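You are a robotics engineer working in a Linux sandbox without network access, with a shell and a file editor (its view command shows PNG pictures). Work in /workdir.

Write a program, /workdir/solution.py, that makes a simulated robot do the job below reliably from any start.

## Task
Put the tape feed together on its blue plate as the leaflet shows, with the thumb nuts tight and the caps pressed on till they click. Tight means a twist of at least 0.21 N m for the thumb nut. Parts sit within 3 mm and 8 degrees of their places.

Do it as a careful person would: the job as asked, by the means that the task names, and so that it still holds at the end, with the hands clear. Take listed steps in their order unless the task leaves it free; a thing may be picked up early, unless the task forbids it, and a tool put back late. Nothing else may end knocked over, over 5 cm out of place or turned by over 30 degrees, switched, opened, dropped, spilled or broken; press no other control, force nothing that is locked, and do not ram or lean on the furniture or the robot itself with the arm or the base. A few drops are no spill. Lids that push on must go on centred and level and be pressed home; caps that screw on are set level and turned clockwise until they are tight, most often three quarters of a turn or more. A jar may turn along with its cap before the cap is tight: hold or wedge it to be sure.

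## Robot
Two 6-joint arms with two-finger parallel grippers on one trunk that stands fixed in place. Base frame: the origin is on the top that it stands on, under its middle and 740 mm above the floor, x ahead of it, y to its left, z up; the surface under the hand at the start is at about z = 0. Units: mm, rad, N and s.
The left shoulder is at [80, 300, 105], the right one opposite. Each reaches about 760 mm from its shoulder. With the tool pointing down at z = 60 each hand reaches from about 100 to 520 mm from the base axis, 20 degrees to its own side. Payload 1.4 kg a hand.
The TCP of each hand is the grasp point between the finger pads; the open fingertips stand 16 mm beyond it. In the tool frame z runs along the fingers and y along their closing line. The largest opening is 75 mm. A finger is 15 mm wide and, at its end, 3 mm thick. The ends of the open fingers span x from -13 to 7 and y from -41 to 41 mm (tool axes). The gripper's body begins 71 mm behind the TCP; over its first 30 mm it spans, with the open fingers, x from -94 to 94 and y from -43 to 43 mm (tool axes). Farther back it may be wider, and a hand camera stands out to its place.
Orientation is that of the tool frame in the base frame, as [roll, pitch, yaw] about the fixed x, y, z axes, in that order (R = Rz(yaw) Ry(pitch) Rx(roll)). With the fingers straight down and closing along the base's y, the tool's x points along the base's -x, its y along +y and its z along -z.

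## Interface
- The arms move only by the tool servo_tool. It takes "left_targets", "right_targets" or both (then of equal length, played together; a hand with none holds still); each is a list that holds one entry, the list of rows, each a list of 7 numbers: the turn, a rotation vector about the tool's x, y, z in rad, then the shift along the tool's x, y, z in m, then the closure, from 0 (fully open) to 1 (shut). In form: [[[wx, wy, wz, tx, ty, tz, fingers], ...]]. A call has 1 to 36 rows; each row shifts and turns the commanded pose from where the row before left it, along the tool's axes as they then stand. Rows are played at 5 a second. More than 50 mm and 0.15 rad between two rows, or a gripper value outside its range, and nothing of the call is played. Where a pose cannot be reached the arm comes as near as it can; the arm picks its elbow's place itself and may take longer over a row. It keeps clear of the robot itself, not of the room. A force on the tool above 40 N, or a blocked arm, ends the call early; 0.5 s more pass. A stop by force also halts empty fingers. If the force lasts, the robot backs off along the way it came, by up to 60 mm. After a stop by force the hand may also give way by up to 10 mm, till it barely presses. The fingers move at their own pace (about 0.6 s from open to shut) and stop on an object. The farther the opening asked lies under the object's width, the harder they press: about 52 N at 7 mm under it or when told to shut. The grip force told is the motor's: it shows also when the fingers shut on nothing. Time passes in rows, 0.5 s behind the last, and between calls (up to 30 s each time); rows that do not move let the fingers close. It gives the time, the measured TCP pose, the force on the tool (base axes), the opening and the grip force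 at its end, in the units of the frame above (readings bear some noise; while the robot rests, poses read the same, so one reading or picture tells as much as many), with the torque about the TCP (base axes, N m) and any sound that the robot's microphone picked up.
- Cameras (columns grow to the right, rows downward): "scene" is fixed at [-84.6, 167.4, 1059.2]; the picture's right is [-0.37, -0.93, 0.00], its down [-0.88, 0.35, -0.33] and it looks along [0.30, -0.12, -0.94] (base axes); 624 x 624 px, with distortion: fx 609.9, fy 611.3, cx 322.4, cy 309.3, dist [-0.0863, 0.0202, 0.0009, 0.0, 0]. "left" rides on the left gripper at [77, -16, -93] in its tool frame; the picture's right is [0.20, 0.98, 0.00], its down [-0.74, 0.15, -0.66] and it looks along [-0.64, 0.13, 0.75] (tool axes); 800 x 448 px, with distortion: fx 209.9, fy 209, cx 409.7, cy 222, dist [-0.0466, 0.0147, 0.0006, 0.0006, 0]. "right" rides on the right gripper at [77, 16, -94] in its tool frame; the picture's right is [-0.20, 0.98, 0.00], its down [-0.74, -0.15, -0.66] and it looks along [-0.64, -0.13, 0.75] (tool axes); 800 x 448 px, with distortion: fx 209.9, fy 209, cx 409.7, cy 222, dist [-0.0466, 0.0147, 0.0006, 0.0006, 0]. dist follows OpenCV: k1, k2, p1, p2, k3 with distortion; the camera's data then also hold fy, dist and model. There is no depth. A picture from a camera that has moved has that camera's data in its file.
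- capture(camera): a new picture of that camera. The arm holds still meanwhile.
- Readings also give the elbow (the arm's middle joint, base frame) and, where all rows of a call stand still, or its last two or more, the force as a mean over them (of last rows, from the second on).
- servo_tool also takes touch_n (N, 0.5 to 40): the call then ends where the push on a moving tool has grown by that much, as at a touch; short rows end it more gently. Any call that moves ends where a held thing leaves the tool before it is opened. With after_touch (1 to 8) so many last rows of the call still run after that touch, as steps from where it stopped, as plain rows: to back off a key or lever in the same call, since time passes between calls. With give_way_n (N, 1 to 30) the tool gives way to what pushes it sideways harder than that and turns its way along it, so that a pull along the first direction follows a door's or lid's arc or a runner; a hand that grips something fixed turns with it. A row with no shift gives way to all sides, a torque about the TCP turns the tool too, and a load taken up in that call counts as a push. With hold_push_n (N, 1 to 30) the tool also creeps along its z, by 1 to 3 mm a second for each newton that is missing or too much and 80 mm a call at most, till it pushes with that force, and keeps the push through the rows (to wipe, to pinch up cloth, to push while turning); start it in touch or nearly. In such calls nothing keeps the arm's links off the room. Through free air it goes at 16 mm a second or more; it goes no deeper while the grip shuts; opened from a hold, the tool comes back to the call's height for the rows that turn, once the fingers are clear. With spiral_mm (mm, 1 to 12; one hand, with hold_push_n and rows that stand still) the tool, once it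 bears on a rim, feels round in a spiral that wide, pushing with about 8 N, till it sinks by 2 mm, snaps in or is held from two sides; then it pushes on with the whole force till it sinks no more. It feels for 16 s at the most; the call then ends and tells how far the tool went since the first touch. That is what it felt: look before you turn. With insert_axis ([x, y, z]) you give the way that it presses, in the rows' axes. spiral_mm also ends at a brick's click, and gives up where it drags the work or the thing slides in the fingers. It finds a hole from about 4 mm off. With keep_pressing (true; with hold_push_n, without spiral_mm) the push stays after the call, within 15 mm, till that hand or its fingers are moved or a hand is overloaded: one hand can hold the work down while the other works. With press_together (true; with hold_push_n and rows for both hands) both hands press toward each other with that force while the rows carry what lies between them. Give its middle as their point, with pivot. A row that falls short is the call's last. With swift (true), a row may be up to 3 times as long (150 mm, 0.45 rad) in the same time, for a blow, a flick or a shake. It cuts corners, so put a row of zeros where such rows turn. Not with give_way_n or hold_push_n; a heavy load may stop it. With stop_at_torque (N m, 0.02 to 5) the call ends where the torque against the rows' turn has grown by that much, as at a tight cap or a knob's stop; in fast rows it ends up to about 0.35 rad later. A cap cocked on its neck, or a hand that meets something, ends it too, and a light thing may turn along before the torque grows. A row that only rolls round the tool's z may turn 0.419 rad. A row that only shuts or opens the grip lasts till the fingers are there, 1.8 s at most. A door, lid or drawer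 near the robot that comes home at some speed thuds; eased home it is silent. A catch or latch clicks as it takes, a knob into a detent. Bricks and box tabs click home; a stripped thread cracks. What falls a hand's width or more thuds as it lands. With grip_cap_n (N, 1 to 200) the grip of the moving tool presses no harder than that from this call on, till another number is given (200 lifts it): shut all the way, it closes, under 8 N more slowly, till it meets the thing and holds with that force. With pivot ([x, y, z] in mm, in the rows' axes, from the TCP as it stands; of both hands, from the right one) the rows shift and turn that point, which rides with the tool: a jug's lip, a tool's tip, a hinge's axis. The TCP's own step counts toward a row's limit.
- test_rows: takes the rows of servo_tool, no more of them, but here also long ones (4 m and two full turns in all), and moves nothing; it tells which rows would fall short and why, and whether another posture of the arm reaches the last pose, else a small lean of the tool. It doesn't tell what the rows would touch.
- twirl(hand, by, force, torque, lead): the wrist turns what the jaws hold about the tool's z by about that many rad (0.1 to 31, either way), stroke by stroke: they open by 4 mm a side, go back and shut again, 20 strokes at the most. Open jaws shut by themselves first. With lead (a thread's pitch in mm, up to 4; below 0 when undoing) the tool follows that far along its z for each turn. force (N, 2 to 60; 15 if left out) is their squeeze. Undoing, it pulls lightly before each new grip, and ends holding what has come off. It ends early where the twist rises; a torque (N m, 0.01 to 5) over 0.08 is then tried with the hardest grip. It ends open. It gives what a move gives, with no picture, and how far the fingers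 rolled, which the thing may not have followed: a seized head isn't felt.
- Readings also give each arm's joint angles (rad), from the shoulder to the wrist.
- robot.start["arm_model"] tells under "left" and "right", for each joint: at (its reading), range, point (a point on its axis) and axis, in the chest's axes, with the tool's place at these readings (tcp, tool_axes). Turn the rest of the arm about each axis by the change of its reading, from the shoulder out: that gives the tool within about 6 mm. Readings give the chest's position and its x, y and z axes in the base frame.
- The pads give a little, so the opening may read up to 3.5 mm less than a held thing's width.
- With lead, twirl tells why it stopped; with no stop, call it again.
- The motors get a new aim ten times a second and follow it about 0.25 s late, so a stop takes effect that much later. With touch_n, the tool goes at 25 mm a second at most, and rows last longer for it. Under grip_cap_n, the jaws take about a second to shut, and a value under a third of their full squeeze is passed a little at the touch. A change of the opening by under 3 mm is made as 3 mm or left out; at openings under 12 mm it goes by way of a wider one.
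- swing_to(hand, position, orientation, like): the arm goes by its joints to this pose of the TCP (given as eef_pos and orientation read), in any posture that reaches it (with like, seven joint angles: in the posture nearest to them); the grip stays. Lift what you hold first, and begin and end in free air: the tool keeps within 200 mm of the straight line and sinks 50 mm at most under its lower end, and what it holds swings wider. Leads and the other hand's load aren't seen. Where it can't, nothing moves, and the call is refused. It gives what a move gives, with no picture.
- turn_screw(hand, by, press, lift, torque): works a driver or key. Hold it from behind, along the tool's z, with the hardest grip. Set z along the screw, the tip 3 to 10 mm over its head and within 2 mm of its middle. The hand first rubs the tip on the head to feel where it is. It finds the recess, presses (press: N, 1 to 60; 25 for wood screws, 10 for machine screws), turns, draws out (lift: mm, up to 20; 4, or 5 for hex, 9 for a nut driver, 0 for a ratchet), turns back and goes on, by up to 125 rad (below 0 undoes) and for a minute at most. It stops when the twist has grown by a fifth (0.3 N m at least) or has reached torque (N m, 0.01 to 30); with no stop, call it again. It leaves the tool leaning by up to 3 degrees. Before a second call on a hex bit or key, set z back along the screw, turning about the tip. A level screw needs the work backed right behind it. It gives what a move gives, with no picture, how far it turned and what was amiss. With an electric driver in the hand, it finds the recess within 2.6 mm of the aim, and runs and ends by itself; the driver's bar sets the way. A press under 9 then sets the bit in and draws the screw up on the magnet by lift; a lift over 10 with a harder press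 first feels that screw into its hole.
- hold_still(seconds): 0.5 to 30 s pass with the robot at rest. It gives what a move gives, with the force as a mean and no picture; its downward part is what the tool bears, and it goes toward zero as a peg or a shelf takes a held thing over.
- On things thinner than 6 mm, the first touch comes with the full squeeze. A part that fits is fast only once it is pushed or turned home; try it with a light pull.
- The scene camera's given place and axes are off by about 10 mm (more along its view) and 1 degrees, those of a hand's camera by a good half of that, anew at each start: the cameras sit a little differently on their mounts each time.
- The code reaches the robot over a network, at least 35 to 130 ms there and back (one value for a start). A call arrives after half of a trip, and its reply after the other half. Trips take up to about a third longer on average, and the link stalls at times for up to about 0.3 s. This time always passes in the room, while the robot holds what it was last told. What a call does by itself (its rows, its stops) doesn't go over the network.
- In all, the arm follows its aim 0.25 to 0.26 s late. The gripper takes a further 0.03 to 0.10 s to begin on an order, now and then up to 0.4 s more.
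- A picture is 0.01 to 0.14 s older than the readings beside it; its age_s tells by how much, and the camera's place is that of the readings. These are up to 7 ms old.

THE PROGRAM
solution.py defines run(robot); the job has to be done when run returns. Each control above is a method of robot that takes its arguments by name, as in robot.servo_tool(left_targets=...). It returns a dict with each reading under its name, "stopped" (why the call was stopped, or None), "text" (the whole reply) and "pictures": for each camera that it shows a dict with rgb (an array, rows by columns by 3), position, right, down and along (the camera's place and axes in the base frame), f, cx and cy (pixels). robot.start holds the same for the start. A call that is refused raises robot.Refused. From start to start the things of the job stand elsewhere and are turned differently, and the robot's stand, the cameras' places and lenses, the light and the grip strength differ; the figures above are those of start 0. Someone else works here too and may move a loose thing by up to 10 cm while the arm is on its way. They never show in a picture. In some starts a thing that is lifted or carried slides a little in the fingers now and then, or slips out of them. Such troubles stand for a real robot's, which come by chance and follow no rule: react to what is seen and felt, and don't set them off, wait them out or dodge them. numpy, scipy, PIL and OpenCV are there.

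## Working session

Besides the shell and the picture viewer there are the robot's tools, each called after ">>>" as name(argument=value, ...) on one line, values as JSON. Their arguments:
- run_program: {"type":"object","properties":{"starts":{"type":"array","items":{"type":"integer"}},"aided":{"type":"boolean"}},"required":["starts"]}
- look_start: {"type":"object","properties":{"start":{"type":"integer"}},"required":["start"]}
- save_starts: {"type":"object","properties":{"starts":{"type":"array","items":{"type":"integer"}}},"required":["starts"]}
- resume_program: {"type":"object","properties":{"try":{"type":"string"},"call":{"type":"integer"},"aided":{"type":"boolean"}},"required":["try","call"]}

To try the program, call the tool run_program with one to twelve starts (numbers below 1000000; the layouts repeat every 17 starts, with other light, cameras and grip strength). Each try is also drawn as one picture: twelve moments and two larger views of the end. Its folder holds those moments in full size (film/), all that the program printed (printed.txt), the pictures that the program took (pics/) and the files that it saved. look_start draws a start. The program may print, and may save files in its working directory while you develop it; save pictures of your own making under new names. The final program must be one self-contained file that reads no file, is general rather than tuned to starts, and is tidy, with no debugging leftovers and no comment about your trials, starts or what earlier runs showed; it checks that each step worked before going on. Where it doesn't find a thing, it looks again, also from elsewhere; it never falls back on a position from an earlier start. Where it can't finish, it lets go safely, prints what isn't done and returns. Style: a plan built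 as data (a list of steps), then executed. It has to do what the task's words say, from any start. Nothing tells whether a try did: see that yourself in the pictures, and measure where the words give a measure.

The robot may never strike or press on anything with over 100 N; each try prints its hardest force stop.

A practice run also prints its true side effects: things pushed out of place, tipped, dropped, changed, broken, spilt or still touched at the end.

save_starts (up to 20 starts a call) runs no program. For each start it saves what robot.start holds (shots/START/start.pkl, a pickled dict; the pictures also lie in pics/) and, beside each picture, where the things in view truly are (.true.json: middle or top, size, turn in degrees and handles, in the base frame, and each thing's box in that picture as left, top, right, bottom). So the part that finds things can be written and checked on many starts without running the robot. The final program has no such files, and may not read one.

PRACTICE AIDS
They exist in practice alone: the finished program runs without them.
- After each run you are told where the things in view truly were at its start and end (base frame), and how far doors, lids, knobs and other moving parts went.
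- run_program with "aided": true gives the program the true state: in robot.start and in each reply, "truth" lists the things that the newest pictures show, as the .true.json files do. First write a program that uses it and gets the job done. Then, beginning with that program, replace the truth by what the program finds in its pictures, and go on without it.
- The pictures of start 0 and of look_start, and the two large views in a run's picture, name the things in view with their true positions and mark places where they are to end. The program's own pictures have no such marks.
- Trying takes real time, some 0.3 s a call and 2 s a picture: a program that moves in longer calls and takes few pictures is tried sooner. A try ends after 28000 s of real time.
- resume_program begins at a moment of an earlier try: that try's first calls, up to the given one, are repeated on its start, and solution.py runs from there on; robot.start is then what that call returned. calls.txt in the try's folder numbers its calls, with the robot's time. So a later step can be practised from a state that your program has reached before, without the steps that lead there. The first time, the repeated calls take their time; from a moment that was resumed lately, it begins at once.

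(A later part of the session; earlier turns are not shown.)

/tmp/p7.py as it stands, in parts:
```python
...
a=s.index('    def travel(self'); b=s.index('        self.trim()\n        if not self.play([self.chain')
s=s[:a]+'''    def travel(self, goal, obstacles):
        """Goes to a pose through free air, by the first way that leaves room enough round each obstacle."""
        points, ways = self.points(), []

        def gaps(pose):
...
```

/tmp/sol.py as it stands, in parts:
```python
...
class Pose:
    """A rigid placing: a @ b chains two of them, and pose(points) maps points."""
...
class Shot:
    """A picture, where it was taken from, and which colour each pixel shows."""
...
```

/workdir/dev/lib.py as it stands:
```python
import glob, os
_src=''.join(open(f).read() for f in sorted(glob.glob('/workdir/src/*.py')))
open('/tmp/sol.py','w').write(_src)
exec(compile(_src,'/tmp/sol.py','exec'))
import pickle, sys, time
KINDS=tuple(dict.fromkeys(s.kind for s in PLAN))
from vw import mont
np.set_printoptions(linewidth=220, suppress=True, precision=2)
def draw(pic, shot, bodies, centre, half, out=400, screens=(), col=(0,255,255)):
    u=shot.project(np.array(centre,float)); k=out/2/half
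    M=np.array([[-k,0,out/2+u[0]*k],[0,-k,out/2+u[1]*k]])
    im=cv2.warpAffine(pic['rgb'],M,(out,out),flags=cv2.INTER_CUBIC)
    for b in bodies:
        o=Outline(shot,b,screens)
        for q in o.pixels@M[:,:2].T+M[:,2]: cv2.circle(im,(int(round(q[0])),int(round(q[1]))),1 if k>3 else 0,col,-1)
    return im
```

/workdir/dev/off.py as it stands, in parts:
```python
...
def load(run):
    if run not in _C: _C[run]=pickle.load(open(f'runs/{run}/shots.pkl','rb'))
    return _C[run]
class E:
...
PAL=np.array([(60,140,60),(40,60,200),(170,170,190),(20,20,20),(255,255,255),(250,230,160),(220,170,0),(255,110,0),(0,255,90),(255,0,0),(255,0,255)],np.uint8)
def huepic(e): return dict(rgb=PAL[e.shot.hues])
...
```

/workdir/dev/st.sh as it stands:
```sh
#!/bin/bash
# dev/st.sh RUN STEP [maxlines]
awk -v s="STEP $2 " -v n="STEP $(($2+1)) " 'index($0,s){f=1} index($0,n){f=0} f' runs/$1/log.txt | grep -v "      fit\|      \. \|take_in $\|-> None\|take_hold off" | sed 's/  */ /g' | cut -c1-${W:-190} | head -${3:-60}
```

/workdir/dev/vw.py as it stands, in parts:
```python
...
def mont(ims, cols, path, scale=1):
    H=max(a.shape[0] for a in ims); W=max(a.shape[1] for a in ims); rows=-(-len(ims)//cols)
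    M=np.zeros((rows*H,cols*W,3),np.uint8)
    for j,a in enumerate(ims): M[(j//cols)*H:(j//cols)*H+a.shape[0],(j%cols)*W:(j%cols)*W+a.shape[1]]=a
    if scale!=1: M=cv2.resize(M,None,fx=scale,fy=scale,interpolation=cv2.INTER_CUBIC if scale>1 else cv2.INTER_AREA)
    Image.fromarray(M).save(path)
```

>>> run_program(starts=[124,125,126,127,128,129,130,131,132,133,134,135])

```text
start 124: the program ran to its end; ended at 786 s after 529 calls; force stops 0; side effects: none; picture: runs/055_start124/film.png
truly, at the start (base frame, mm): brake washer middle [351.0, 324.0, 4.0], turned -32.0 degrees; reel platter middle [340.0, 235.0, 12.0], turned -90.0 degrees; small tape reel middle [449.0, 184.0, 10.0], turned 116.0 degrees; keeper disc middle [463.0, 289.0, 8.0], turned 99.0 degrees; roller bush middle [202.0, -275.0, 5.0], turned 120.0 degrees; roller bush middle [480.0, -44.0, 5.0], turned -17.0 degrees; drive roller middle [206.0, -108.0, 11.0], turned 57.0 degrees; pinch roller middle [331.0, -175.0, 11.0], turned 102.0 degrees; roller bridge middle [533.0, -270.0, 5.0], turned -176.0 degrees; guide roller middle [429.0, -253.0, 12.0], turned -151.0 degrees; guide roller middle [317.0, -383.0, 12.0], turned 34.0 degrees; tape guide middle [102.0, -4.0, 20.0], turned 144.0 degrees; thumb nut middle [236.0, 322.0, 8.0], turned 160.0 degrees; thumb nut middle [255.0, 123.0, 8.0], turned -80.0 degrees; thumb nut middle [148.0, 134.0, 8.0], turned 137.0 degrees; post cap middle [82.0, -149.0, 8.0], turned -126.0 degrees
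truly, at the end (base frame, mm): reel platter middle [380.0, 100.0, 32.0], turned -109.0 degrees; small tape reel middle [379.0, 101.0, 33.0], turned 54.0 degrees; keeper disc middle [463.0, 289.0, 8.0], turned 99.0 degrees; roller bush middle [391.0, -46.0, 17.0], turned -165.0 degrees; drive roller middle [337.0, -47.0, 33.0], turned 115.0 degrees; pinch roller middle [391.0, -46.0, 33.0], turned 112.0 degrees; roller bridge middle [245.0, -20.0, 13.0], turned 164.0 degrees; guide roller middle [410.0, 8.0, 32.0], turned -109.0 degrees; guide roller middle [317.0, 38.0, 32.0], turned 104.0 degrees; tape guide middle [102.0, -4.0, 20.0], turned 144.0 degrees; thumb nut middle [236.0, 322.0, 8.0], turned 160.0 degrees; thumb nut middle [255.0, 123.0, 8.0], turned -80.0 degrees; thumb nut middle [148.0, 134.0, 8.0], turned 137.0 degrees; post cap middle [82.0, -149.0, 8.0], turned -126.0 degrees; post cap middle [303.0, -295.0, 8.0], turned -75.0 degrees; white mailer left inner wall middle [110.0, -601.0, 2.0], turned to 0.0 degrees (shut 90.0, open 0.0)
truly, parts that move: white mailer left inner wall turns from 90 (shut) to 0 (open) degrees: 0 at the start, 0 to 0 on the way, 0 at the end
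pinch roller on the far axle: the pinch roller is not between the fingers
drive roller on the near axle: the drive roller slipped out of the fingers
drive roller on the near axle: the drive roller is not where it was seen before
bridge on the axles: the bridge slipped out of the fingers
bridge on the axles: the bridge is not where it was seen before
bridge on the axles: the bridge is not where it was seen before
bridge on the axles: the bridge is not where it was seen before
bridge on the axles: the bridge is not where it was seen before
bridge on the axles: the bridge is not where it was seen before
Stopped: no bridge was found within reach. Not done: bridge on the axles; keeper on the spindle; tape guide on the pins; cap on the far guide post; cap on the near guide post; thumb nut on the spindle; thumb nut on the far axle; thumb nut on the near axle.

start 125: the program ran to its end; ended at 1195 s after 816 calls; force stops 0; side effects: none; picture: runs/055_start125/film.png
truly, at the start (base frame, mm): brake washer middle [278.0, 241.0, 4.0], turned 7.0 degrees; reel platter middle [342.0, 162.0, 12.0], turned 86.0 degrees; small tape reel middle [472.0, -29.0, 10.0], turned 50.0 degrees; keeper disc middle [454.0, 190.0, 8.0], turned -151.0 degrees; roller bush middle [174.0, -237.0, 5.0], turned 72.0 degrees; roller bush middle [245.0, -322.0, 5.0], turned 55.0 degrees; drive roller middle [295.0, -246.0, 11.0], turned -111.0 degrees; pinch roller middle [639.0, -310.0, 11.0], turned 49.0 degrees; roller bridge middle [444.0, -229.0, 5.0], turned -176.0 degrees; guide roller middle [557.0, 260.0, 12.0], turned -161.0 degrees; guide roller middle [122.0, 22.0, 12.0], turned -121.0 degrees; tape guide middle [190.0, -159.0, 20.0], turned -142.0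 degrees; thumb nut middle [244.0, 113.0, 8.0], turned -107.0 degrees; thumb nut middle [182.0, 128.0, 8.0], turned 36.0 degrees; thumb nut middle [258.0, 186.0, 8.0], turned 159.0 degrees; post cap middle [259.0, -105.0, 8.0], turned -164.0 degrees
truly, at the end (base frame, mm): reel platter middle [380.0, 50.0, 31.0], turned 73.0 degrees; keeper disc middle [379.0, 50.0, 51.0], turned -174.0 degrees; drive roller middle [337.0, -96.0, 33.0], turned -119.0 degrees; pinch roller middle [392.0, -96.0, 33.0], turned 51.0 degrees; roller bridge middle [366.0, -96.0, 50.0], turned 90.0 degrees; guide roller middle [316.0, -12.0, 32.0], turned 153.0 degrees; guide roller middle [410.0, -42.0, 32.0], turned -149.0 degrees; tape guide middle [366.0, -146.0, 32.0], turned 89.0 degrees; thumb nut middle [392.0, -96.0, 62.0], turned -160.0 degrees; thumb nut middle [380.0, 50.0, 66.0], turned 30.0 degrees; thumb nut middle [338.0, -96.0, 62.0], turned 107.0 degrees; post cap middle [317.0, -12.0, 53.0], turned -114.0 degrees; post cap middle [410.0, -42.0, 53.0], turned -121.0 degrees; purple sample box middle [235.0, -625.0, 9.0], turned 0.0 degrees; white mailer left inner wall middle [110.0, -651.0, 2.0], turned to 0.0 degrees (shut 90.0, open 0.0); long partition middle [229.0, 435.0, 17.0], turned -90.0 degrees
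truly, parts that move: white mailer left inner wall turns from 90 (shut) to 0 (open) degrees: 0 at the start, 0 to 0 on the way, 0 at the end
pinch roller on the far axle: the pinch roller slipped out of the fingers
The tape feed is put together.

start 126: the program ran to its end; ended at 1205 s after 823 calls; force stops 0; side effects: none; picture: runs/055_start126/film.png
truly, at the start (base frame, mm): brake washer middle [199.0, 203.0, 4.0], turned 107.0 degrees; reel platter middle [197.0, 330.0, 12.0], turned 50.0 degrees; small tape reel middle [489.0, 149.0, 10.0], turned 84.0 degrees; keeper disc middle [433.0, 291.0, 8.0], turned 88.0 degrees; roller bush middle [241.0, 118.0, 5.0], turned -8.0 degrees; roller bush middle [292.0, -246.0, 5.0], turned -106.0 degrees; drive roller middle [215.0, 36.0, 11.0], turned -90.0 degrees; pinch roller middle [252.0, -89.0, 11.0], turned 134.0 degrees; roller bridge middle [423.0, -203.0, 5.0], turned -37.0 degrees; guide roller middle [480.0, -23.0, 12.0], turned -84.0 degrees; guide roller middle [440.0, -360.0, 12.0], turned 154.0 degrees; tape guide middle [145.0, -158.0, 20.0], turned -13.0 degrees; thumb nut middle [340.0, 344.0, 8.0], turned 110.0 degrees; thumb nut middle [174.0, -79.0, 8.0], turned -3.0 degrees; thumb nut middle [143.0, 46.0, 8.0], turned -131.0 degrees; post cap middle [358.0, -220.0, 8.0], turned 111.0 degrees
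truly, at the end (base frame, mm): reel platter middle [379.0, 150.0, 31.0], turned -20.0 degrees; small tape reel middle [380.0, 149.0, 32.0], turned 62.0 degrees; keeper disc middle [380.0, 150.0, 51.0], turned 63.0 degrees; drive roller middle [338.0, 3.0, 33.0], turned -155.0 degrees; pinch roller middle [392.0, 4.0, 33.0], turned 128.0 degrees; roller bridge middle [365.0, 4.0, 50.0], turned -89.0 degrees; guide roller middle [317.0, 89.0, 32.0], turned -46.0 degrees; guide roller middle [410.0, 58.0, 32.0], turned -149.0 degrees; tape guide middle [365.0, -46.0, 32.0], turned -89.0 degrees; thumb nut middle [338.0, 4.0, 62.0], turned 33.0 degrees; thumb nut middle [380.0, 150.0, 66.0], turned 0.0 degrees; thumb nut middle [392.0, 4.0, 62.0], turned -105.0 degrees; post cap middle [410.0, 58.0, 53.0], turned 142.0 degrees; post cap middle [317.0, 88.0, 53.0], turned 92.0 degrees; long partition middle [229.0, 535.0, 17.0], turned -90.0 degrees; white mailer left inner wall middle [110.0, -551.0, 2.0], turned to 0.0 degrees (shut 90.0, open 0.0)
truly, parts that move: white mailer left inner wall turns from 90 (shut) to 0 (open) degrees: 0 at the start, 0 to 0 on the way, 0 at the end
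The tape feed is put together.

start 127: the program ran to its end; ended at 1227 s after 869 calls; force stops 0; side effects: none; picture: runs/055_start127/film.png
truly, at the start (base frame, mm): brake washer middle [310.0, 210.0, 4.0], turned 139.0 degrees; reel platter middle [102.0, 126.0, 12.0], turned -76.0 degrees; small tape reel middle [480.0, -75.0, 10.0], turned -115.0 degrees; keeper disc middle [492.0, 296.0, 8.0], turned -138.0 degrees; roller bush middle [334.0, -179.0, 5.0], turned -169.0 degrees; roller bush middle [444.0, -303.0, 5.0], turned -137.0 degrees; drive roller middle [255.0, -231.0, 11.0], turned -105.0 degrees; pinch roller middle [364.0, -273.0, 11.0], turned -95.0 degrees; roller bridge middle [362.0, -372.0, 5.0], turned 3.0 degrees; guide roller middle [461.0, 198.0, 12.0], turned 153.0 degrees; guide roller middle [246.0, 138.0, 12.0], turned 61.0 degrees; tape guide middle [198.0, -41.0, 20.0], turned -74.0 degrees; thumb nut middle [133.0, -171.0, 8.0], turned 114.0 degrees; thumb nut middle [235.0, -97.0, 8.0], turned 40.0 degrees; thumb nut middle [484.0, 47.0, 8.0], turned -96.0 degrees; post cap middle [516.0, -253.0, 8.0], turned 119.0 degrees
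truly, at the end (base frame, mm): reel platter middle [379.0, 100.0, 31.0], turned -25.0 degrees; small tape reel middle [380.0, 100.0, 32.0], turned -93.0 degrees; keeper disc middle [380.0, 100.0, 51.0], turned -171.0 degrees; drive roller middle [338.0, -47.0, 33.0], turned -113.0 degrees; pinch roller middle [391.0, -46.0, 33.0], turned -65.0 degrees; roller bridge middle [364.0, -47.0, 50.0], turned 90.0 degrees; guide roller middle [410.0, 8.0, 32.0], turned -145.0 degrees; guide roller middle [318.0, 38.0, 32.0], turned 27.0 degrees; tape guide middle [364.0, -96.0, 32.0], turned -90.0 degrees; thumb nut middle [392.0, -46.0, 62.0], turned 106.0 degrees; thumb nut middle [380.0, 100.0, 66.0], turned 50.0 degrees; thumb nut middle [338.0, -46.0, 62.0], turned -167.0 degrees; post cap middle [317.0, 38.0, 53.0], turned 164.0 degrees; post cap middle [410.0, 8.0, 53.0], turned 126.0 degrees; long partition middle [229.0, 485.0, 17.0], turned -90.0 degrees; white mailer left inner wall middle [110.0, -601.0, 2.0], turned to 0.0 degrees (shut 90.0, open 0.0)
truly, parts that move: white mailer left inner wall turns from 90 (shut) to 0 (open) degrees: 0 at the start, 0 to 0 on the way, 0 at the end
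The tape feed is put together.

start 128: the program ran to its end; ended at 1150 s after 798 calls; force stops 0; side effects: none; picture: runs/055_start128/film.png
truly, at the start (base frame, mm): brake washer middle [232.0, 31.0, 4.0], turned 136.0 degrees; reel platter middle [132.0, 76.0, 12.0], turned 15.0 degrees; small tape reel middle [328.0, 271.0, 10.0], turned 118.0 degrees; keeper disc middle [474.0, 284.0, 8.0], turned -136.0 degrees; roller bush middle [558.0, -252.0, 5.0], turned 154.0 degrees; roller bush middle [221.0, -110.0, 5.0], turned 71.0 degrees; drive roller middle [166.0, -250.0, 11.0], turned -112.0 degrees; pinch roller middle [442.0, -195.0, 11.0], turned 89.0 degrees; roller bridge middle [498.0, 116.0, 5.0], turned -7.0 degrees; guide roller middle [174.0, -40.0, 12.0], turned -23.0 degrees; guide roller middle [449.0, -275.0, 12.0], turned 56.0 degrees; tape guide middle [455.0, -139.0, 20.0], turned 82.0 degrees; thumb nut middle [230.0, 313.0, 8.0], turned 138.0 degrees; thumb nut middle [370.0, -191.0, 8.0], turned 74.0 degrees; thumb nut middle [340.0, -263.0, 8.0], turned -44.0 degrees; post cap middle [143.0, -166.0, 8.0], turned 8.0 degrees
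truly, at the end (base frame, mm): reel platter middle [379.0, 100.0, 31.0], turned 55.0 degrees; small tape reel middle [380.0, 100.0, 32.0], turned 93.0 degrees; keeper disc middle [379.0, 100.0, 51.0], turned -166.0 degrees; drive roller middle [337.0, -46.0, 33.0], turned -109.0 degrees; pinch roller middle [392.0, -47.0, 33.0], turned 65.0 degrees; roller bridge middle [364.0, -46.0, 50.0], turned 90.0 degrees; guide roller middle [317.0, 38.0, 32.0], turned 2.0 degrees; guide roller middle [410.0, 8.0, 32.0], turned 103.0 degrees; tape guide middle [364.0, -96.0, 32.0], turned 90.0 degrees; thumb nut middle [380.0, 100.0, 66.0], turned 63.0 degrees; thumb nut middle [338.0, -46.0, 62.0], turned 78.0 degrees; thumb nut middle [392.0, -46.0, 62.0], turned -32.0 degrees; post cap middle [317.0, 38.0, 53.0], turned 34.0 degrees; post cap middle [410.0, 8.0, 53.0], turned 109.0 degrees; white mailer left inner wall middle [110.0, -601.0, 2.0], turned to 0.0 degrees (shut 90.0, open 0.0); long partition middle [229.0, 485.0, 17.0], turned -90.0 degrees
truly, parts that move: white mailer left inner wall turns from 90 (shut) to 0 (open) degrees: 0 at the start, 0 to 0 on the way, 0 at the end
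The tape feed is put together.

start 129: the program ran to its end; ended at 1373 s after 969 calls; force stops 0; side effects: none; picture: runs/055_start129/film.png
truly, at the start (base frame, mm): brake washer middle [218.0, 172.0, 4.0], turned 10.0 degrees; reel platter middle [315.0, 200.0, 12.0], turned -107.0 degrees; small tape reel middle [172.0, 96.0, 10.0], turned 177.0 degrees; keeper disc middle [466.0, 282.0, 8.0], turned 127.0 degrees; roller bush middle [286.0, -323.0, 5.0], turned 32.0 degrees; roller bush middle [520.0, -329.0, 5.0], turned -122.0 degrees; drive roller middle [288.0, -183.0, 11.0], turned 23.0 degrees; pinch roller middle [491.0, 7.0, 11.0], turned 104.0 degrees; roller bridge middle [513.0, -243.0, 5.0], turned -104.0 degrees; guide roller middle [184.0, 14.0, 12.0], turned -121.0 degrees; guide roller middle [501.0, -149.0, 12.0], turned -1.0 degrees; tape guide middle [637.0, -195.0, 20.0], turned 84.0 degrees; thumb nut middle [261.0, 324.0, 8.0], turned -94.0 degrees; thumb nut middle [481.0, 168.0, 8.0], turned 17.0 degrees; thumb nut middle [362.0, -206.0, 8.0], turned -100.0 degrees; post cap middle [381.0, -295.0, 8.0], turned 77.0 degrees
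truly, at the end (base frame, mm): reel platter middle [380.0, 100.0, 31.0], turned -119.0 degrees; small tape reel middle [381.0, 101.0, 32.0], turned -152.0 degrees; keeper disc middle [380.0, 101.0, 51.0], turned 120.0 degrees; drive roller middle [337.0, -46.0, 33.0], turned -9.0 degrees; pinch roller middle [393.0, -46.0, 33.0], turned 106.0 degrees; roller bridge middle [365.0, -47.0, 50.0], turned -90.0 degrees; guide roller middle [409.0, 8.0, 32.0], turned -150.0 degrees; guide roller middle [317.0, 38.0, 32.0], turned 46.0 degrees; tape guide middle [364.0, -96.0, 32.0], turned 90.0 degrees; thumb nut middle [380.0, 100.0, 66.0], turned -156.0 degrees; thumb nut middle [338.0, -46.0, 62.0], turned -36.0 degrees; thumb nut middle [392.0, -46.0, 62.0], turned -97.0 degrees; post cap middle [410.0, 8.0, 53.0], turned 119.0 degrees; post cap middle [317.0, 38.0, 53.0], turned -6.0 degrees; white mailer left inner wall middle [110.0, -601.0, 2.0], turned to 0.0 degrees (shut 90.0, open 0.0); long partition middle [229.0, 485.0, 17.0], turned -90.0 degrees
truly, parts that move: white mailer left inner wall turns from 90 (shut) to 0 (open) degrees: 0 at the start, 0 to 0 on the way, 0 at the end
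bush on the far axle: the bush is not where it was seen before
keeper on the spindle: the keeper does not sit in the fingers as it should
The tape feed is put together.

start 130: the program ran to its end; ended at 1259 s after 852 calls; force stops 0; side effects: none; picture: runs/055_start130/film.png
truly, at the start (base frame, mm): brake washer middle [236.0, 4.0, 4.0], turned 152.0 degrees; reel platter middle [186.0, -140.0, 12.0], turned -168.0 degrees; small tape reel middle [481.0, -43.0, 10.0], turned 96.0 degrees; keeper disc middle [240.0, 187.0, 8.0], turned 151.0 degrees; roller bush middle [345.0, -525.0, 5.0], turned -137.0 degrees; roller bush middle [362.0, -430.0, 5.0], turned 60.0 degrees; drive roller middle [570.0, -485.0, 11.0], turned 171.0 degrees; pinch roller middle [269.0, -429.0, 11.0], turned -47.0 degrees; roller bridge middle [428.0, -512.0, 5.0], turned -176.0 degrees; guide roller middle [457.0, -203.0, 12.0], turned 76.0 degrees; guide roller middle [191.0, -260.0, 12.0], turned 17.0 degrees; tape guide middle [602.0, -351.0, 20.0], turned 148.0 degrees; thumb nut middle [290.0, -267.0, 8.0], turned 2.0 degrees; thumb nut middle [359.0, -268.0, 8.0], turned 1.0 degrees; thumb nut middle [199.0, -435.0, 8.0], turned 26.0 degrees; post cap middle [337.0, -331.0, 8.0], turned -13.0 degrees
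truly, at the end (base frame, mm): reel platter middle [380.0, -1.0, 31.0], turned -178.0 degrees; small tape reel middle [380.0, 0.0, 32.0], turned 123.0 degrees; keeper disc middle [379.0, 0.0, 51.0], turned 139.0 degrees; drive roller middle [338.0, -146.0, 33.0], turned -139.0 degrees; pinch roller middle [392.0, -147.0, 33.0], turned 42.0 degrees; roller bridge middle [364.0, -147.0, 50.0], turned -90.0 degrees; guide roller middle [317.0, -62.0, 32.0], turned 136.0 degrees; guide roller middle [410.0, -92.0, 32.0], turned 108.0 degrees; tape guide middle [365.0, -196.0, 32.0], turned 90.0 degrees; thumb nut middle [338.0, -146.0, 62.0], turned 91.0 degrees; thumb nut middle [380.0, 0.0, 66.0], turned 19.0 degrees; thumb nut middle [392.0, -146.0, 62.0], turned 74.0 degrees; post cap middle [410.0, -92.0, 53.0], turned 52.0 degrees; post cap middle [317.0, -62.0, 53.0], turned -178.0 degrees; purple sample box middle [235.0, -675.0, 9.0], turned 0.0 degrees; white mailer left inner wall middle [110.0, -701.0, 2.0], turned to 0.0 degrees (shut 90.0, open 0.0)
truly, parts that move: white mailer left inner wall turns from 90 (shut) to 0 (open) degrees: 0 at the start, 0 to 0 on the way, 0 at the end
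pinch roller on the far axle: the pinch roller slipped out of the fingers
thumb nut on the near axle: the thumb nut slipped out of the fingers
The tape feed is put together.

start 131: the program ran to its end; ended at 1242 s after 840 calls; force stops 0; side effects: none; picture: runs/055_start131/film.png
truly, at the start (base frame, mm): brake washer middle [267.0, 325.0, 4.0], turned 52.0 degrees; reel platter middle [106.0, 107.0, 12.0], turned -61.0 degrees; small tape reel middle [421.0, 168.0, 10.0], turned 4.0 degrees; keeper disc middle [243.0, 225.0, 8.0], turned 149.0 degrees; roller bush middle [600.0, -269.0, 5.0], turned 177.0 degrees; roller bush middle [397.0, -122.0, 5.0], turned -172.0 degrees; drive roller middle [280.0, -210.0, 11.0], turned 20.0 degrees; roller bridge middle [423.0, 25.0, 5.0], turned -179.0 degrees; guide roller middle [469.0, -284.0, 12.0], turned -36.0 degrees; guide roller middle [379.0, -336.0, 12.0], turned -117.0 degrees; tape guide middle [250.0, -401.0, 20.0], turned 60.0 degrees; thumb nut middle [206.0, -207.0, 8.0], turned -151.0 degrees; thumb nut middle [140.0, 306.0, 8.0], turned 85.0 degrees; thumb nut middle [194.0, 43.0, 8.0], turned -59.0 degrees; post cap middle [352.0, -149.0, 8.0], turned -70.0 degrees; post cap middle [309.0, -338.0, 8.0], turned -103.0 degrees
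truly, at the end (base frame, mm): reel platter middle [329.0, 100.0, 31.0], turned -21.0 degrees; small tape reel middle [330.0, 99.0, 32.0], turned -29.0 degrees; keeper disc middle [329.0, 100.0, 51.0], turned 134.0 degrees; drive roller middle [288.0, -46.0, 33.0], turned 0.0 degrees; pinch roller middle [342.0, -46.0, 33.0], turned 151.0 degrees; roller bridge middle [315.0, -46.0, 50.0], turned 90.0 degrees; guide roller middle [361.0, 8.0, 32.0], turned 7.0 degrees; guide roller middle [267.0, 38.0, 32.0], turned -51.0 degrees; tape guide middle [316.0, -96.0, 32.0], turned 89.0 degrees; thumb nut middle [342.0, -46.0, 62.0], turned -164.0 degrees; thumb nut middle [288.0, -46.0, 62.0], turned -71.0 degrees; thumb nut middle [330.0, 100.0, 66.0], turned -34.0 degrees; post cap middle [267.0, 38.0, 53.0], turned 11.0 degrees; post cap middle [360.0, 8.0, 53.0], turned -49.0 degrees; long partition middle [179.0, 485.0, 17.0], turned -90.0 degrees; purple sample box middle [185.0, -575.0, 9.0], turned 0.0 degrees
truly, parts that move: white mailer left inner wall turns from 90 (shut) to 0 (open) degrees: 0 at the start, 0 to 0 on the way, 0 at the end
bridge on the axles: the bridge is not where it was seen before
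The tape feed is put together.

start 132: the program ran to its end; ended at 1229 s after 859 calls; force stops 0; side effects: none; picture: runs/055_start132/film.png
truly, at the start (base frame, mm): brake washer middle [235.0, -10.0, 4.0], turned -100.0 degrees; reel platter middle [113.0, 96.0, 12.0], turned 32.0 degrees; small tape reel middle [487.0, 154.0, 10.0], turned -83.0 degrees; keeper disc middle [453.0, 244.0, 8.0], turned -97.0 degrees; roller bush middle [494.0, -45.0, 5.0], turned 166.0 degrees; roller bush middle [222.0, -99.0, 5.0], turned -125.0 degrees; drive roller middle [401.0, -281.0, 11.0], turned 60.0 degrees; pinch roller middle [545.0, -328.0, 11.0], turned -118.0 degrees; roller bridge middle [102.0, -157.0, 5.0], turned 62.0 degrees; guide roller middle [202.0, 159.0, 12.0], turned 1.0 degrees; guide roller middle [471.0, -174.0, 12.0], turned -57.0 degrees; tape guide middle [226.0, -275.0, 20.0], turned -68.0 degrees; thumb nut middle [212.0, 87.0, 8.0], turned -132.0 degrees; thumb nut middle [512.0, 75.0, 8.0], turned 150.0 degrees; thumb nut middle [208.0, -177.0, 8.0], turned -58.0 degrees; post cap middle [481.0, -318.0, 8.0], turned 64.0 degrees
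truly, at the end (base frame, mm): reel platter middle [380.0, 99.0, 31.0], turned 73.0 degrees; small tape reel middle [380.0, 99.0, 32.0], turned -97.0 degrees; keeper disc middle [379.0, 100.0, 51.0], turned -119.0 degrees; drive roller middle [337.0, -45.0, 33.0], turned 54.0 degrees; pinch roller middle [392.0, -46.0, 33.0], turned -78.0 degrees; roller bridge middle [365.0, -46.0, 50.0], turned 91.0 degrees; guide roller middle [317.0, 38.0, 32.0], turned -1.0 degrees; guide roller middle [410.0, 8.0, 32.0], turned -32.0 degrees; tape guide middle [365.0, -96.0, 32.0], turned 89.0 degrees; thumb nut middle [380.0, 100.0, 66.0], turned -131.0 degrees; thumb nut middle [338.0, -46.0, 62.0], turned 53.0 degrees; thumb nut middle [392.0, -46.0, 62.0], turned -78.0 degrees; post cap middle [317.0, 38.0, 53.0], turned 120.0 degrees; post cap middle [410.0, 8.0, 53.0], turned 83.0 degrees; purple sample box middle [235.0, -575.0, 9.0], turned 0.0 degrees; white mailer left inner wall middle [110.0, -601.0, 2.0], turned to 0.0 degrees (shut 90.0, open 0.0)
truly, parts that move: white mailer left inner wall turns from 90 (shut) to 0 (open) degrees: 0 at the start, 0 to 0 on the way, 0 at the end
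brake washer on the spindle: the brake washer is not where it was seen before
brake washer on the spindle: the brake washer is not where it was seen before
The tape feed is put together.

start 133: the program ran to its end; ended at 1378 s after 985 calls; force stops 0; side effects: none; picture: runs/055_start133/film.png
truly, at the start (base frame, mm): brake washer middle [179.0, 49.0, 4.0], turned -68.0 degrees; reel platter middle [371.0, 77.0, 12.0], turned 44.0 degrees; small tape reel middle [470.0, -189.0, 10.0], turned -136.0 degrees; keeper disc middle [540.0, 109.0, 8.0], turned -17.0 degrees; roller bush middle [538.0, -523.0, 5.0], turned 42.0 degrees; roller bush middle [249.0, -458.0, 5.0], turned 97.0 degrees; drive roller middle [189.0, -415.0, 11.0], turned -3.0 degrees; pinch roller middle [356.0, -456.0, 11.0], turned -105.0 degrees; roller bridge middle [229.0, -156.0, 5.0], turned -24.0 degrees; guide roller middle [491.0, -351.0, 12.0], turned -26.0 degrees; guide roller middle [359.0, -360.0, 12.0], turned -141.0 degrees; tape guide middle [455.0, -422.0, 20.0], turned 6.0 degrees; thumb nut middle [495.0, -23.0, 8.0], turned -102.0 degrees; thumb nut middle [230.0, -24.0, 8.0], turned -126.0 degrees; thumb nut middle [130.0, -160.0, 8.0], turned -123.0 degrees; post cap middle [238.0, -311.0, 8.0], turned -98.0 degrees
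truly, at the end (base frame, mm): reel platter middle [379.0, -100.0, 31.0], turned 25.0 degrees; small tape reel middle [380.0, -99.0, 32.0], turned -135.0 degrees; keeper disc middle [380.0, -99.0, 51.0], turned -47.0 degrees; drive roller middle [338.0, -247.0, 33.0], turned 50.0 degrees; pinch roller middle [392.0, -247.0, 33.0], turned -83.0 degrees; roller bridge middle [366.0, -245.0, 50.0], turned -90.0 degrees; guide roller middle [317.0, -162.0, 32.0], turned 10.0 degrees; guide roller middle [410.0, -192.0, 32.0], turned -20.0 degrees; tape guide middle [365.0, -296.0, 32.0], turned 90.0 degrees; thumb nut middle [338.0, -246.0, 62.0], turned -126.0 degrees; thumb nut middle [380.0, -100.0, 66.0], turned 99.0 degrees; thumb nut middle [392.0, -246.0, 62.0], turned 176.0 degrees; post cap middle [410.0, -192.0, 53.0], turned -77.0 degrees; post cap middle [317.0, -162.0, 53.0], turned 107.0 degrees; trade case middle [365.0, 540.0, 13.0], turned -90.0 degrees; purple sample box middle [235.0, -775.0, 9.0], turned 0.0 degrees
brake washer on the spindle: the brake washer slipped out of the fingers
tape guide on the pins: the tape guide does not sit in the fingers as it should
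thumb nut on the spindle: the thumb nut slipped out of the fingers
The tape feed is put together.

start 134: the program ran to its end; ended at 1203 s after 825 calls; force stops 0; side effects: none; picture: runs/055_start134/film.png
truly, at the start (base frame, mm): brake washer middle [117.0, 187.0, 4.0], turned -117.0 degrees; reel platter middle [283.0, 248.0, 12.0], turned 12.0 degrees; small tape reel middle [492.0, 140.0, 10.0], turned -86.0 degrees; keeper disc middle [451.0, 235.0, 8.0], turned -101.0 degrees; roller bush middle [455.0, -359.0, 5.0], turned -123.0 degrees; roller bush middle [233.0, -167.0, 5.0], turned 5.0 degrees; drive roller middle [237.0, -265.0, 11.0], turned -81.0 degrees; pinch roller middle [436.0, -246.0, 11.0], turned -174.0 degrees; roller bridge middle [197.0, -368.0, 5.0], turned -10.0 degrees; guide roller middle [486.0, 70.0, 12.0], turned -150.0 degrees; guide roller middle [485.0, -126.0, 12.0], turned -126.0 degrees; tape guide middle [116.0, -46.0, 20.0], turned -41.0 degrees; thumb nut middle [178.0, 93.0, 8.0], turned 12.0 degrees; thumb nut middle [235.0, -59.0, 8.0], turned 83.0 degrees; thumb nut middle [306.0, -183.0, 8.0], turned 157.0 degrees; post cap middle [432.0, -305.0, 8.0], turned 36.0 degrees
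truly, at the end (base frame, mm): reel platter middle [379.0, 100.0, 31.0], turned -8.0 degrees; small tape reel middle [379.0, 100.0, 32.0], turned -113.0 degrees; keeper disc middle [379.0, 100.0, 51.0], turned -124.0 degrees; drive roller middle [337.0, -46.0, 33.0], turned -94.0 degrees; pinch roller middle [391.0, -46.0, 33.0], turned -159.0 degrees; roller bridge middle [364.0, -46.0, 50.0], turned 90.0 degrees; guide roller middle [316.0, 38.0, 32.0], turned -141.0 degrees; guide roller middle [410.0, 8.0, 32.0], turned -77.0 degrees; tape guide middle [365.0, -96.0, 32.0], turned -91.0 degrees; thumb nut middle [338.0, -46.0, 62.0], turned -52.0 degrees; thumb nut middle [380.0, 100.0, 66.0], turned 88.0 degrees; thumb nut middle [392.0, -46.0, 62.0], turned 151.0 degrees; post cap middle [410.0, 8.0, 53.0], turned 80.0 degrees; post cap middle [317.0, 38.0, 53.0], turned 124.0 degrees; purple sample box middle [235.0, -575.0, 9.0], turned 0.0 degrees; long partition middle [229.0, 485.0, 17.0], turned -90.0 degrees
The tape feed is put together.

start 135: the program ran to its end; ended at 1168 s after 830 calls; force stops 0; side effects: none; picture: runs/055_start135/film.png
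truly, at the start (base frame, mm): brake washer middle [183.0, -111.0, 4.0], turned -69.0 degrees; reel platter middle [256.0, 200.0, 12.0], turned -23.0 degrees; small tape reel middle [475.0, -46.0, 10.0], turned -162.0 degrees; keeper disc middle [514.0, 192.0, 8.0], turned -94.0 degrees; roller bush middle [479.0, -305.0, 5.0], turned -129.0 degrees; roller bush middle [456.0, -116.0, 5.0], turned 71.0 degrees; drive roller middle [223.0, -21.0, 11.0], turned -120.0 degrees; pinch roller middle [347.0, -384.0, 11.0], turned -11.0 degrees; roller bridge middle [193.0, -260.0, 5.0], turned 155.0 degrees; guide roller middle [505.0, -129.0, 12.0], turned 16.0 degrees; guide roller middle [375.0, -286.0, 12.0], turned 176.0 degrees; thumb nut middle [279.0, 78.0, 8.0], turned 7.0 degrees; thumb nut middle [202.0, 50.0, 8.0], turned 177.0 degrees; thumb nut middle [126.0, 49.0, 8.0], turned 60.0 degrees; post cap middle [482.0, -261.0, 8.0], turned -165.0 degrees; post cap middle [432.0, -308.0, 8.0], turned 51.0 degrees
truly, at the end (base frame, mm): reel platter middle [380.0, 0.0, 31.0], turned -41.0 degrees; small tape reel middle [380.0, 0.0, 32.0], turned -135.0 degrees; keeper disc middle [380.0, 1.0, 51.0], turned -124.0 degrees; drive roller middle [337.0, -146.0, 33.0], turned 178.0 degrees; pinch roller middle [392.0, -146.0, 33.0], turned 47.0 degrees; roller bridge middle [365.0, -147.0, 50.0], turned 90.0 degrees; guide roller middle [316.0, -62.0, 32.0], turned 60.0 degrees; guide roller middle [410.0, -92.0, 32.0], turned -155.0 degrees; tape guide middle [365.0, -196.0, 32.0], turned 90.0 degrees; thumb nut middle [338.0, -146.0, 62.0], turned -62.0 degrees; thumb nut middle [392.0, -146.0, 62.0], turned 112.0 degrees; thumb nut middle [380.0, 0.0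, 66.0], turned 3.0 degrees; post cap middle [317.0, -62.0, 53.0], turned -127.0 degrees; post cap middle [410.0, -92.0, 53.0], turned 82.0 degrees; purple sample box middle [235.0, -675.0, 9.0], turned 0.0 degrees; white mailer left inner wall middle [110.0, -701.0, 2.0], turned to 0.0 degrees (shut 90.0, open 0.0)
truly, parts that move: white mailer left inner wall turns from 90 (shut) to 0 (open) degrees: 0 at the start, 0 to 0 on the way, 0 at the end
tape guide on the pins: the fingers met something on their way down to the tape guide
tape guide on the pins: the hand was stopped on its way
The tape feed is put together.
```

```bash
cd /workdir; W=230 dev/st.sh 055_start124 9 70 | grep -v "shot .*search\|recover ->"; W=230 dev/st.sh 055_start124 4 14; grep -n "fit " runs/055_start124/log.txt | awk '$2>225 && $2<262' | cut -c1-140
```

```text
 541 STEP 9 bridge on the axles
 548 allowed_move -> cost 6.4 right lean 0.20 grip(26,25,skew) from [ 530.2 -253.1 1.8] yaw -1.80 score 1.00 to [215. -25. 0.] yaw 1.05 final False
 553 shot 81 9:pick_up
 553 take_in bridge 538,-252 1.00
 558 shot 82 9:pick_up
 564 shot 83 9:pick_up
 576 lower -> 0.97
 579 allowed_move -> cost 0.7 right lean 0.12 grip(26,0) from [215. -25. 0.] yaw 1.05 score 1.00 to [362.8 -36.5 44.4] yaw 0.04 final True
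 581 shot 84 9:pick_up
 581 take_in thumb nut 137,136 0.99 | tape guide 96,-4 0.93 | bridge 214,-24 1.00
 584 shot 85 9:pick_up
 589 shot 86 9:pick_up
 591 >> stopped in row 5 (right hand): the held thing left the tool; the commanded pose is now the measured one ['stopped in row 5 (right hand): the held thing left the tool; the commanded pose is now the measured one']
 591 thread_on !! Slip('the bridge slipped out of the fingers')
 594 shot 87 9:height_on_post
 597 shot 88 9:height_on_post
 602 shot 89 9:height_on_post
 607 take_in tape guide 95,-4 0.98 | keeper 451,305 0.96 | thumb nut 137,137 1.00 | cap 80,-150 0.96 | cap 309,-291 0.96 | thumb nut 245,130 0.84 | thumb nut 220,330 0.83 | bridge 249,-17 0.83 | bridge 608,-581 0.53 | bridge 41,2 
 607 allowed_move -> cost 5.7 right lean 0.00 grip(26,-12.18,tight) from [249.1 -16.7 25.4] yaw 0.68 score 0.83 to [190. 0. 0.] yaw 1.57 final False
 622 shot 90 9:pick_up
 622 pick_up !! Mishap('the bridge is not where it was seen before')
 631 take_in tape guide 95,-4 0.98 | thumb nut 137,137 1.00 | keeper 451,305 0.95 | cap 80,-150 1.00 | thumb nut 245,130 0.84 | thumb nut 220,330 0.83 | cap 309,-291 0.90 | bridge 249,-17 0.83 | bridge 609,-582 0.53 | bridge -7,48
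 631 allowed_move -> cost 5.6 left lean 0.00 grip(26,-24.36,tight) from [249.1 -16.7 25.4] yaw 0.71 score 0.83 to [340. 250. 0.] yaw -0.00 final False
 648 shot 91 9:pick_up
 648 take_in bridge 253,-13 0.77
 648 pick_up !! Mishap('the bridge is not where it was seen before')
 659 allowed_move -> cost 9.4 right lean 0.70 grip(26,24.36,tight) from [252.9 -12.8 7. ] yaw 1.41 score 0.77 to [190. 0. 0.] yaw 1.57 final False
 664 shot 92 9:pick_up
 664 pick_up !! Mishap('the bridge is not where it was seen before')
 671 take_in tape guide 95,-4 0.98 | keeper 451,305 0.96 | thumb nut 137,137 1.00 | cap 80,-150 1.00 | cap 309,-291 0.96 | thumb nut 245,130 0.82 | thumb nut 220,330 0.82 | bridge 249,-17 0.83 | bridge 608,-581 0.53 | bridge -3,46
 671 allowed_move -> cost 6.6 left lean 0.20 grip(26,0,tight) from [249.2 -16.7 25.3] yaw 0.64 score 0.83 to [340. 250. 0.] yaw -0.00 final False
 687 shot 93 9:pick_up
 687 take_in bridge 256,-15 0.80 | bridge 294,38 0.62
 687 pick_up !! Mishap('the bridge is not where it was seen before')
 698 take_in tape guide 95,-4 0.98 | thumb nut 137,137 1.00 | keeper 451,305 0.95 | cap 80,-150 1.00 | thumb nut 245,130 0.84 | thumb nut 220,330 0.81 | cap 308,-291 0.86 | bridge 250,-17 0.83 | bridge -5,48 0.51 | bridge 609,-582
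 698 take_in tape guide 95,-4 0.98 | keeper 451,305 0.98 | thumb nut 137,137 1.00 | cap 80,-150 1.00 | cap 309,-291 0.96 | thumb nut 245,130 0.84 | thumb nut 220,330 0.84 | bridge 250,-17 0.83 | bridge 611,-578 0.52 | bridge 42,-8
 698 allowed_move -> cost 9.2 left lean 0.70 grip(26,25,skew) from [356.9 548.9 33. ] yaw -0.52 score 0.41 to [190. 50. 0.] yaw -1.05 final False
 720 shot 94 9:pick_up
 720 pick_up !! Mishap('the bridge is not where it was seen before')
 729 take_in tape guide 95,-4 0.98 | keeper 451,305 0.98 | thumb nut 137,137 1.00 | cap 80,-150 0.96 | cap 309,-291 0.91 | thumb nut 245,130 0.82 | thumb nut 219,330 0.83 | bridge 249,-17 0.84 | bridge on its side -45,17 0.51 | br
 729 take_in tape guide 95,-4 0.98 | keeper 451,305 0.97 | thumb nut 137,137 1.00 | cap 80,-150 0.96 | thumb nut 245,130 0.84 | thumb nut 220,330 0.82 | cap 309,-291 0.86 | bridge 249,-17 0.84 | bridge 42,-8 0.52 | bridge 609,-582
 729 Traceback (most recent call last):
 File "solution.py", line 2131, in carry_out
 try: _carry_out(bench,step)
 ~~~~~~~~~~^^^^^^^^^^^^
 File "solution.py", line 1994, in carry_out
 move = fetch(bench, step)
 File "solution.py", line 1971, in fetch
 move = next_move(bench, step)
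 File "solution.py", line 1965, in next_move
 raise Mishap(f'no {step.kind.name} was found within reach')
<run_path>.Mishap: no bridge was found within reach

 729 END
 248 STEP 4 pinch roller on the far axle
 254 allowed_move -> cost 0.9 right lean 0.12 grip(51,0) from [ 334.5 -165.3 1.1] yaw 0.46 score 0.98 to [390.2 -35.7 22. ] yaw 0.68 final True
 259 shot 43 4:pick_up
 259 take_in pinch roller 333,-166 0.99 | cap 309,-287 0.95
 264 shot 44 4:pick_up
 264 pick_up !! Mishap('the pinch roller is not between the fingers')
 267 recover -> False
 272 take_in tape guide 95,-4 0.98 | guide roller 436,-246 1.00 | guide roller 326,-381 1.00 | drive roller 203,-105 0.96 | pinch roller 261,-197 0.92 | thumb nut 137,137 1.00 | keeper 451,305 0.95 | bridge 543,-260 1.00 | reel 44
 272 allowed_move -> cost 1.0 right lean 0.12 grip(51,0) from [ 260.7 -197.2 -0.2] yaw 0.47 score 0.92 to [390.2 -35.7 22. ] yaw 0.68 final True
 279 shot 45 4:pick_up
 279 take_in drive roller 205,-102 0.99 | pinch roller 263,-194 0.98 | cap 310,-288 0.97 | guide roller 330,-378 0.89
 282 shot 46 4:pick_up
 286 shot 47 4:pick_up
 291 shot 48 4:thread_on
163:   228       fit platter sup 0.99 col 1.00 sh 0.88 moved [ 0.9 -0.1  0.  -0.  -0.2  0. ]
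166:   232       fit platter sup 0.99 col 1.00 sh 0.88 moved [ 0.   0.  -0.  -0.  -0.1  0. ]
167:   232       fit plate sup 0.84 col 0.90 sh 0.78 moved [-1.9 -0.8  0.6 -0.  -0.1 -0.3]
171:   248       fit plate sup 0.82 col 0.91 sh 0.90 moved [ 1.7 -1.4 -0.2 -0.4 -0.4  0. ]
172:   248       fit platter sup 0.94 col 1.00 sh 0.96 moved [ 0.9  0.2  1.4 -0.3  0.2 -0. ]
```

```bash
cd /workdir && cat > dev/t61.py <<'E'
import sys; sys.path.insert(0,'dev')
from off import *
import json
from PIL import Image
run='055_start124'; ims=[]
c=pickle.load(open(f'runs/{run}/cal.pkl','rb'))
f=sorted(glob.glob(f'runs/{run}/pics/*scene.png'))[-1]; pic=json.load(open(f[:-4]+'.json')); pic['rgb']=np.array(Image.open(f).convert('RGB'))
sc=Shot(pic,Pose(*c['scene_pose'])); P=[249,-17,13]
ims+=[draw(pic,sc,[],P,45,300),draw(dict(rgb=PAL[sc.hues]),sc,[],P,45,300)]
for i in (87,90,91,92,93):
    e=E(run,i); ims+=[draw(e.pic,e.shot,[],P,130,300),draw(huepic(e),e.shot,[],P,130,300)]
mont(ims,4,'v/a.png')
E
python dev/t61.py
```

```text
(no output)
```

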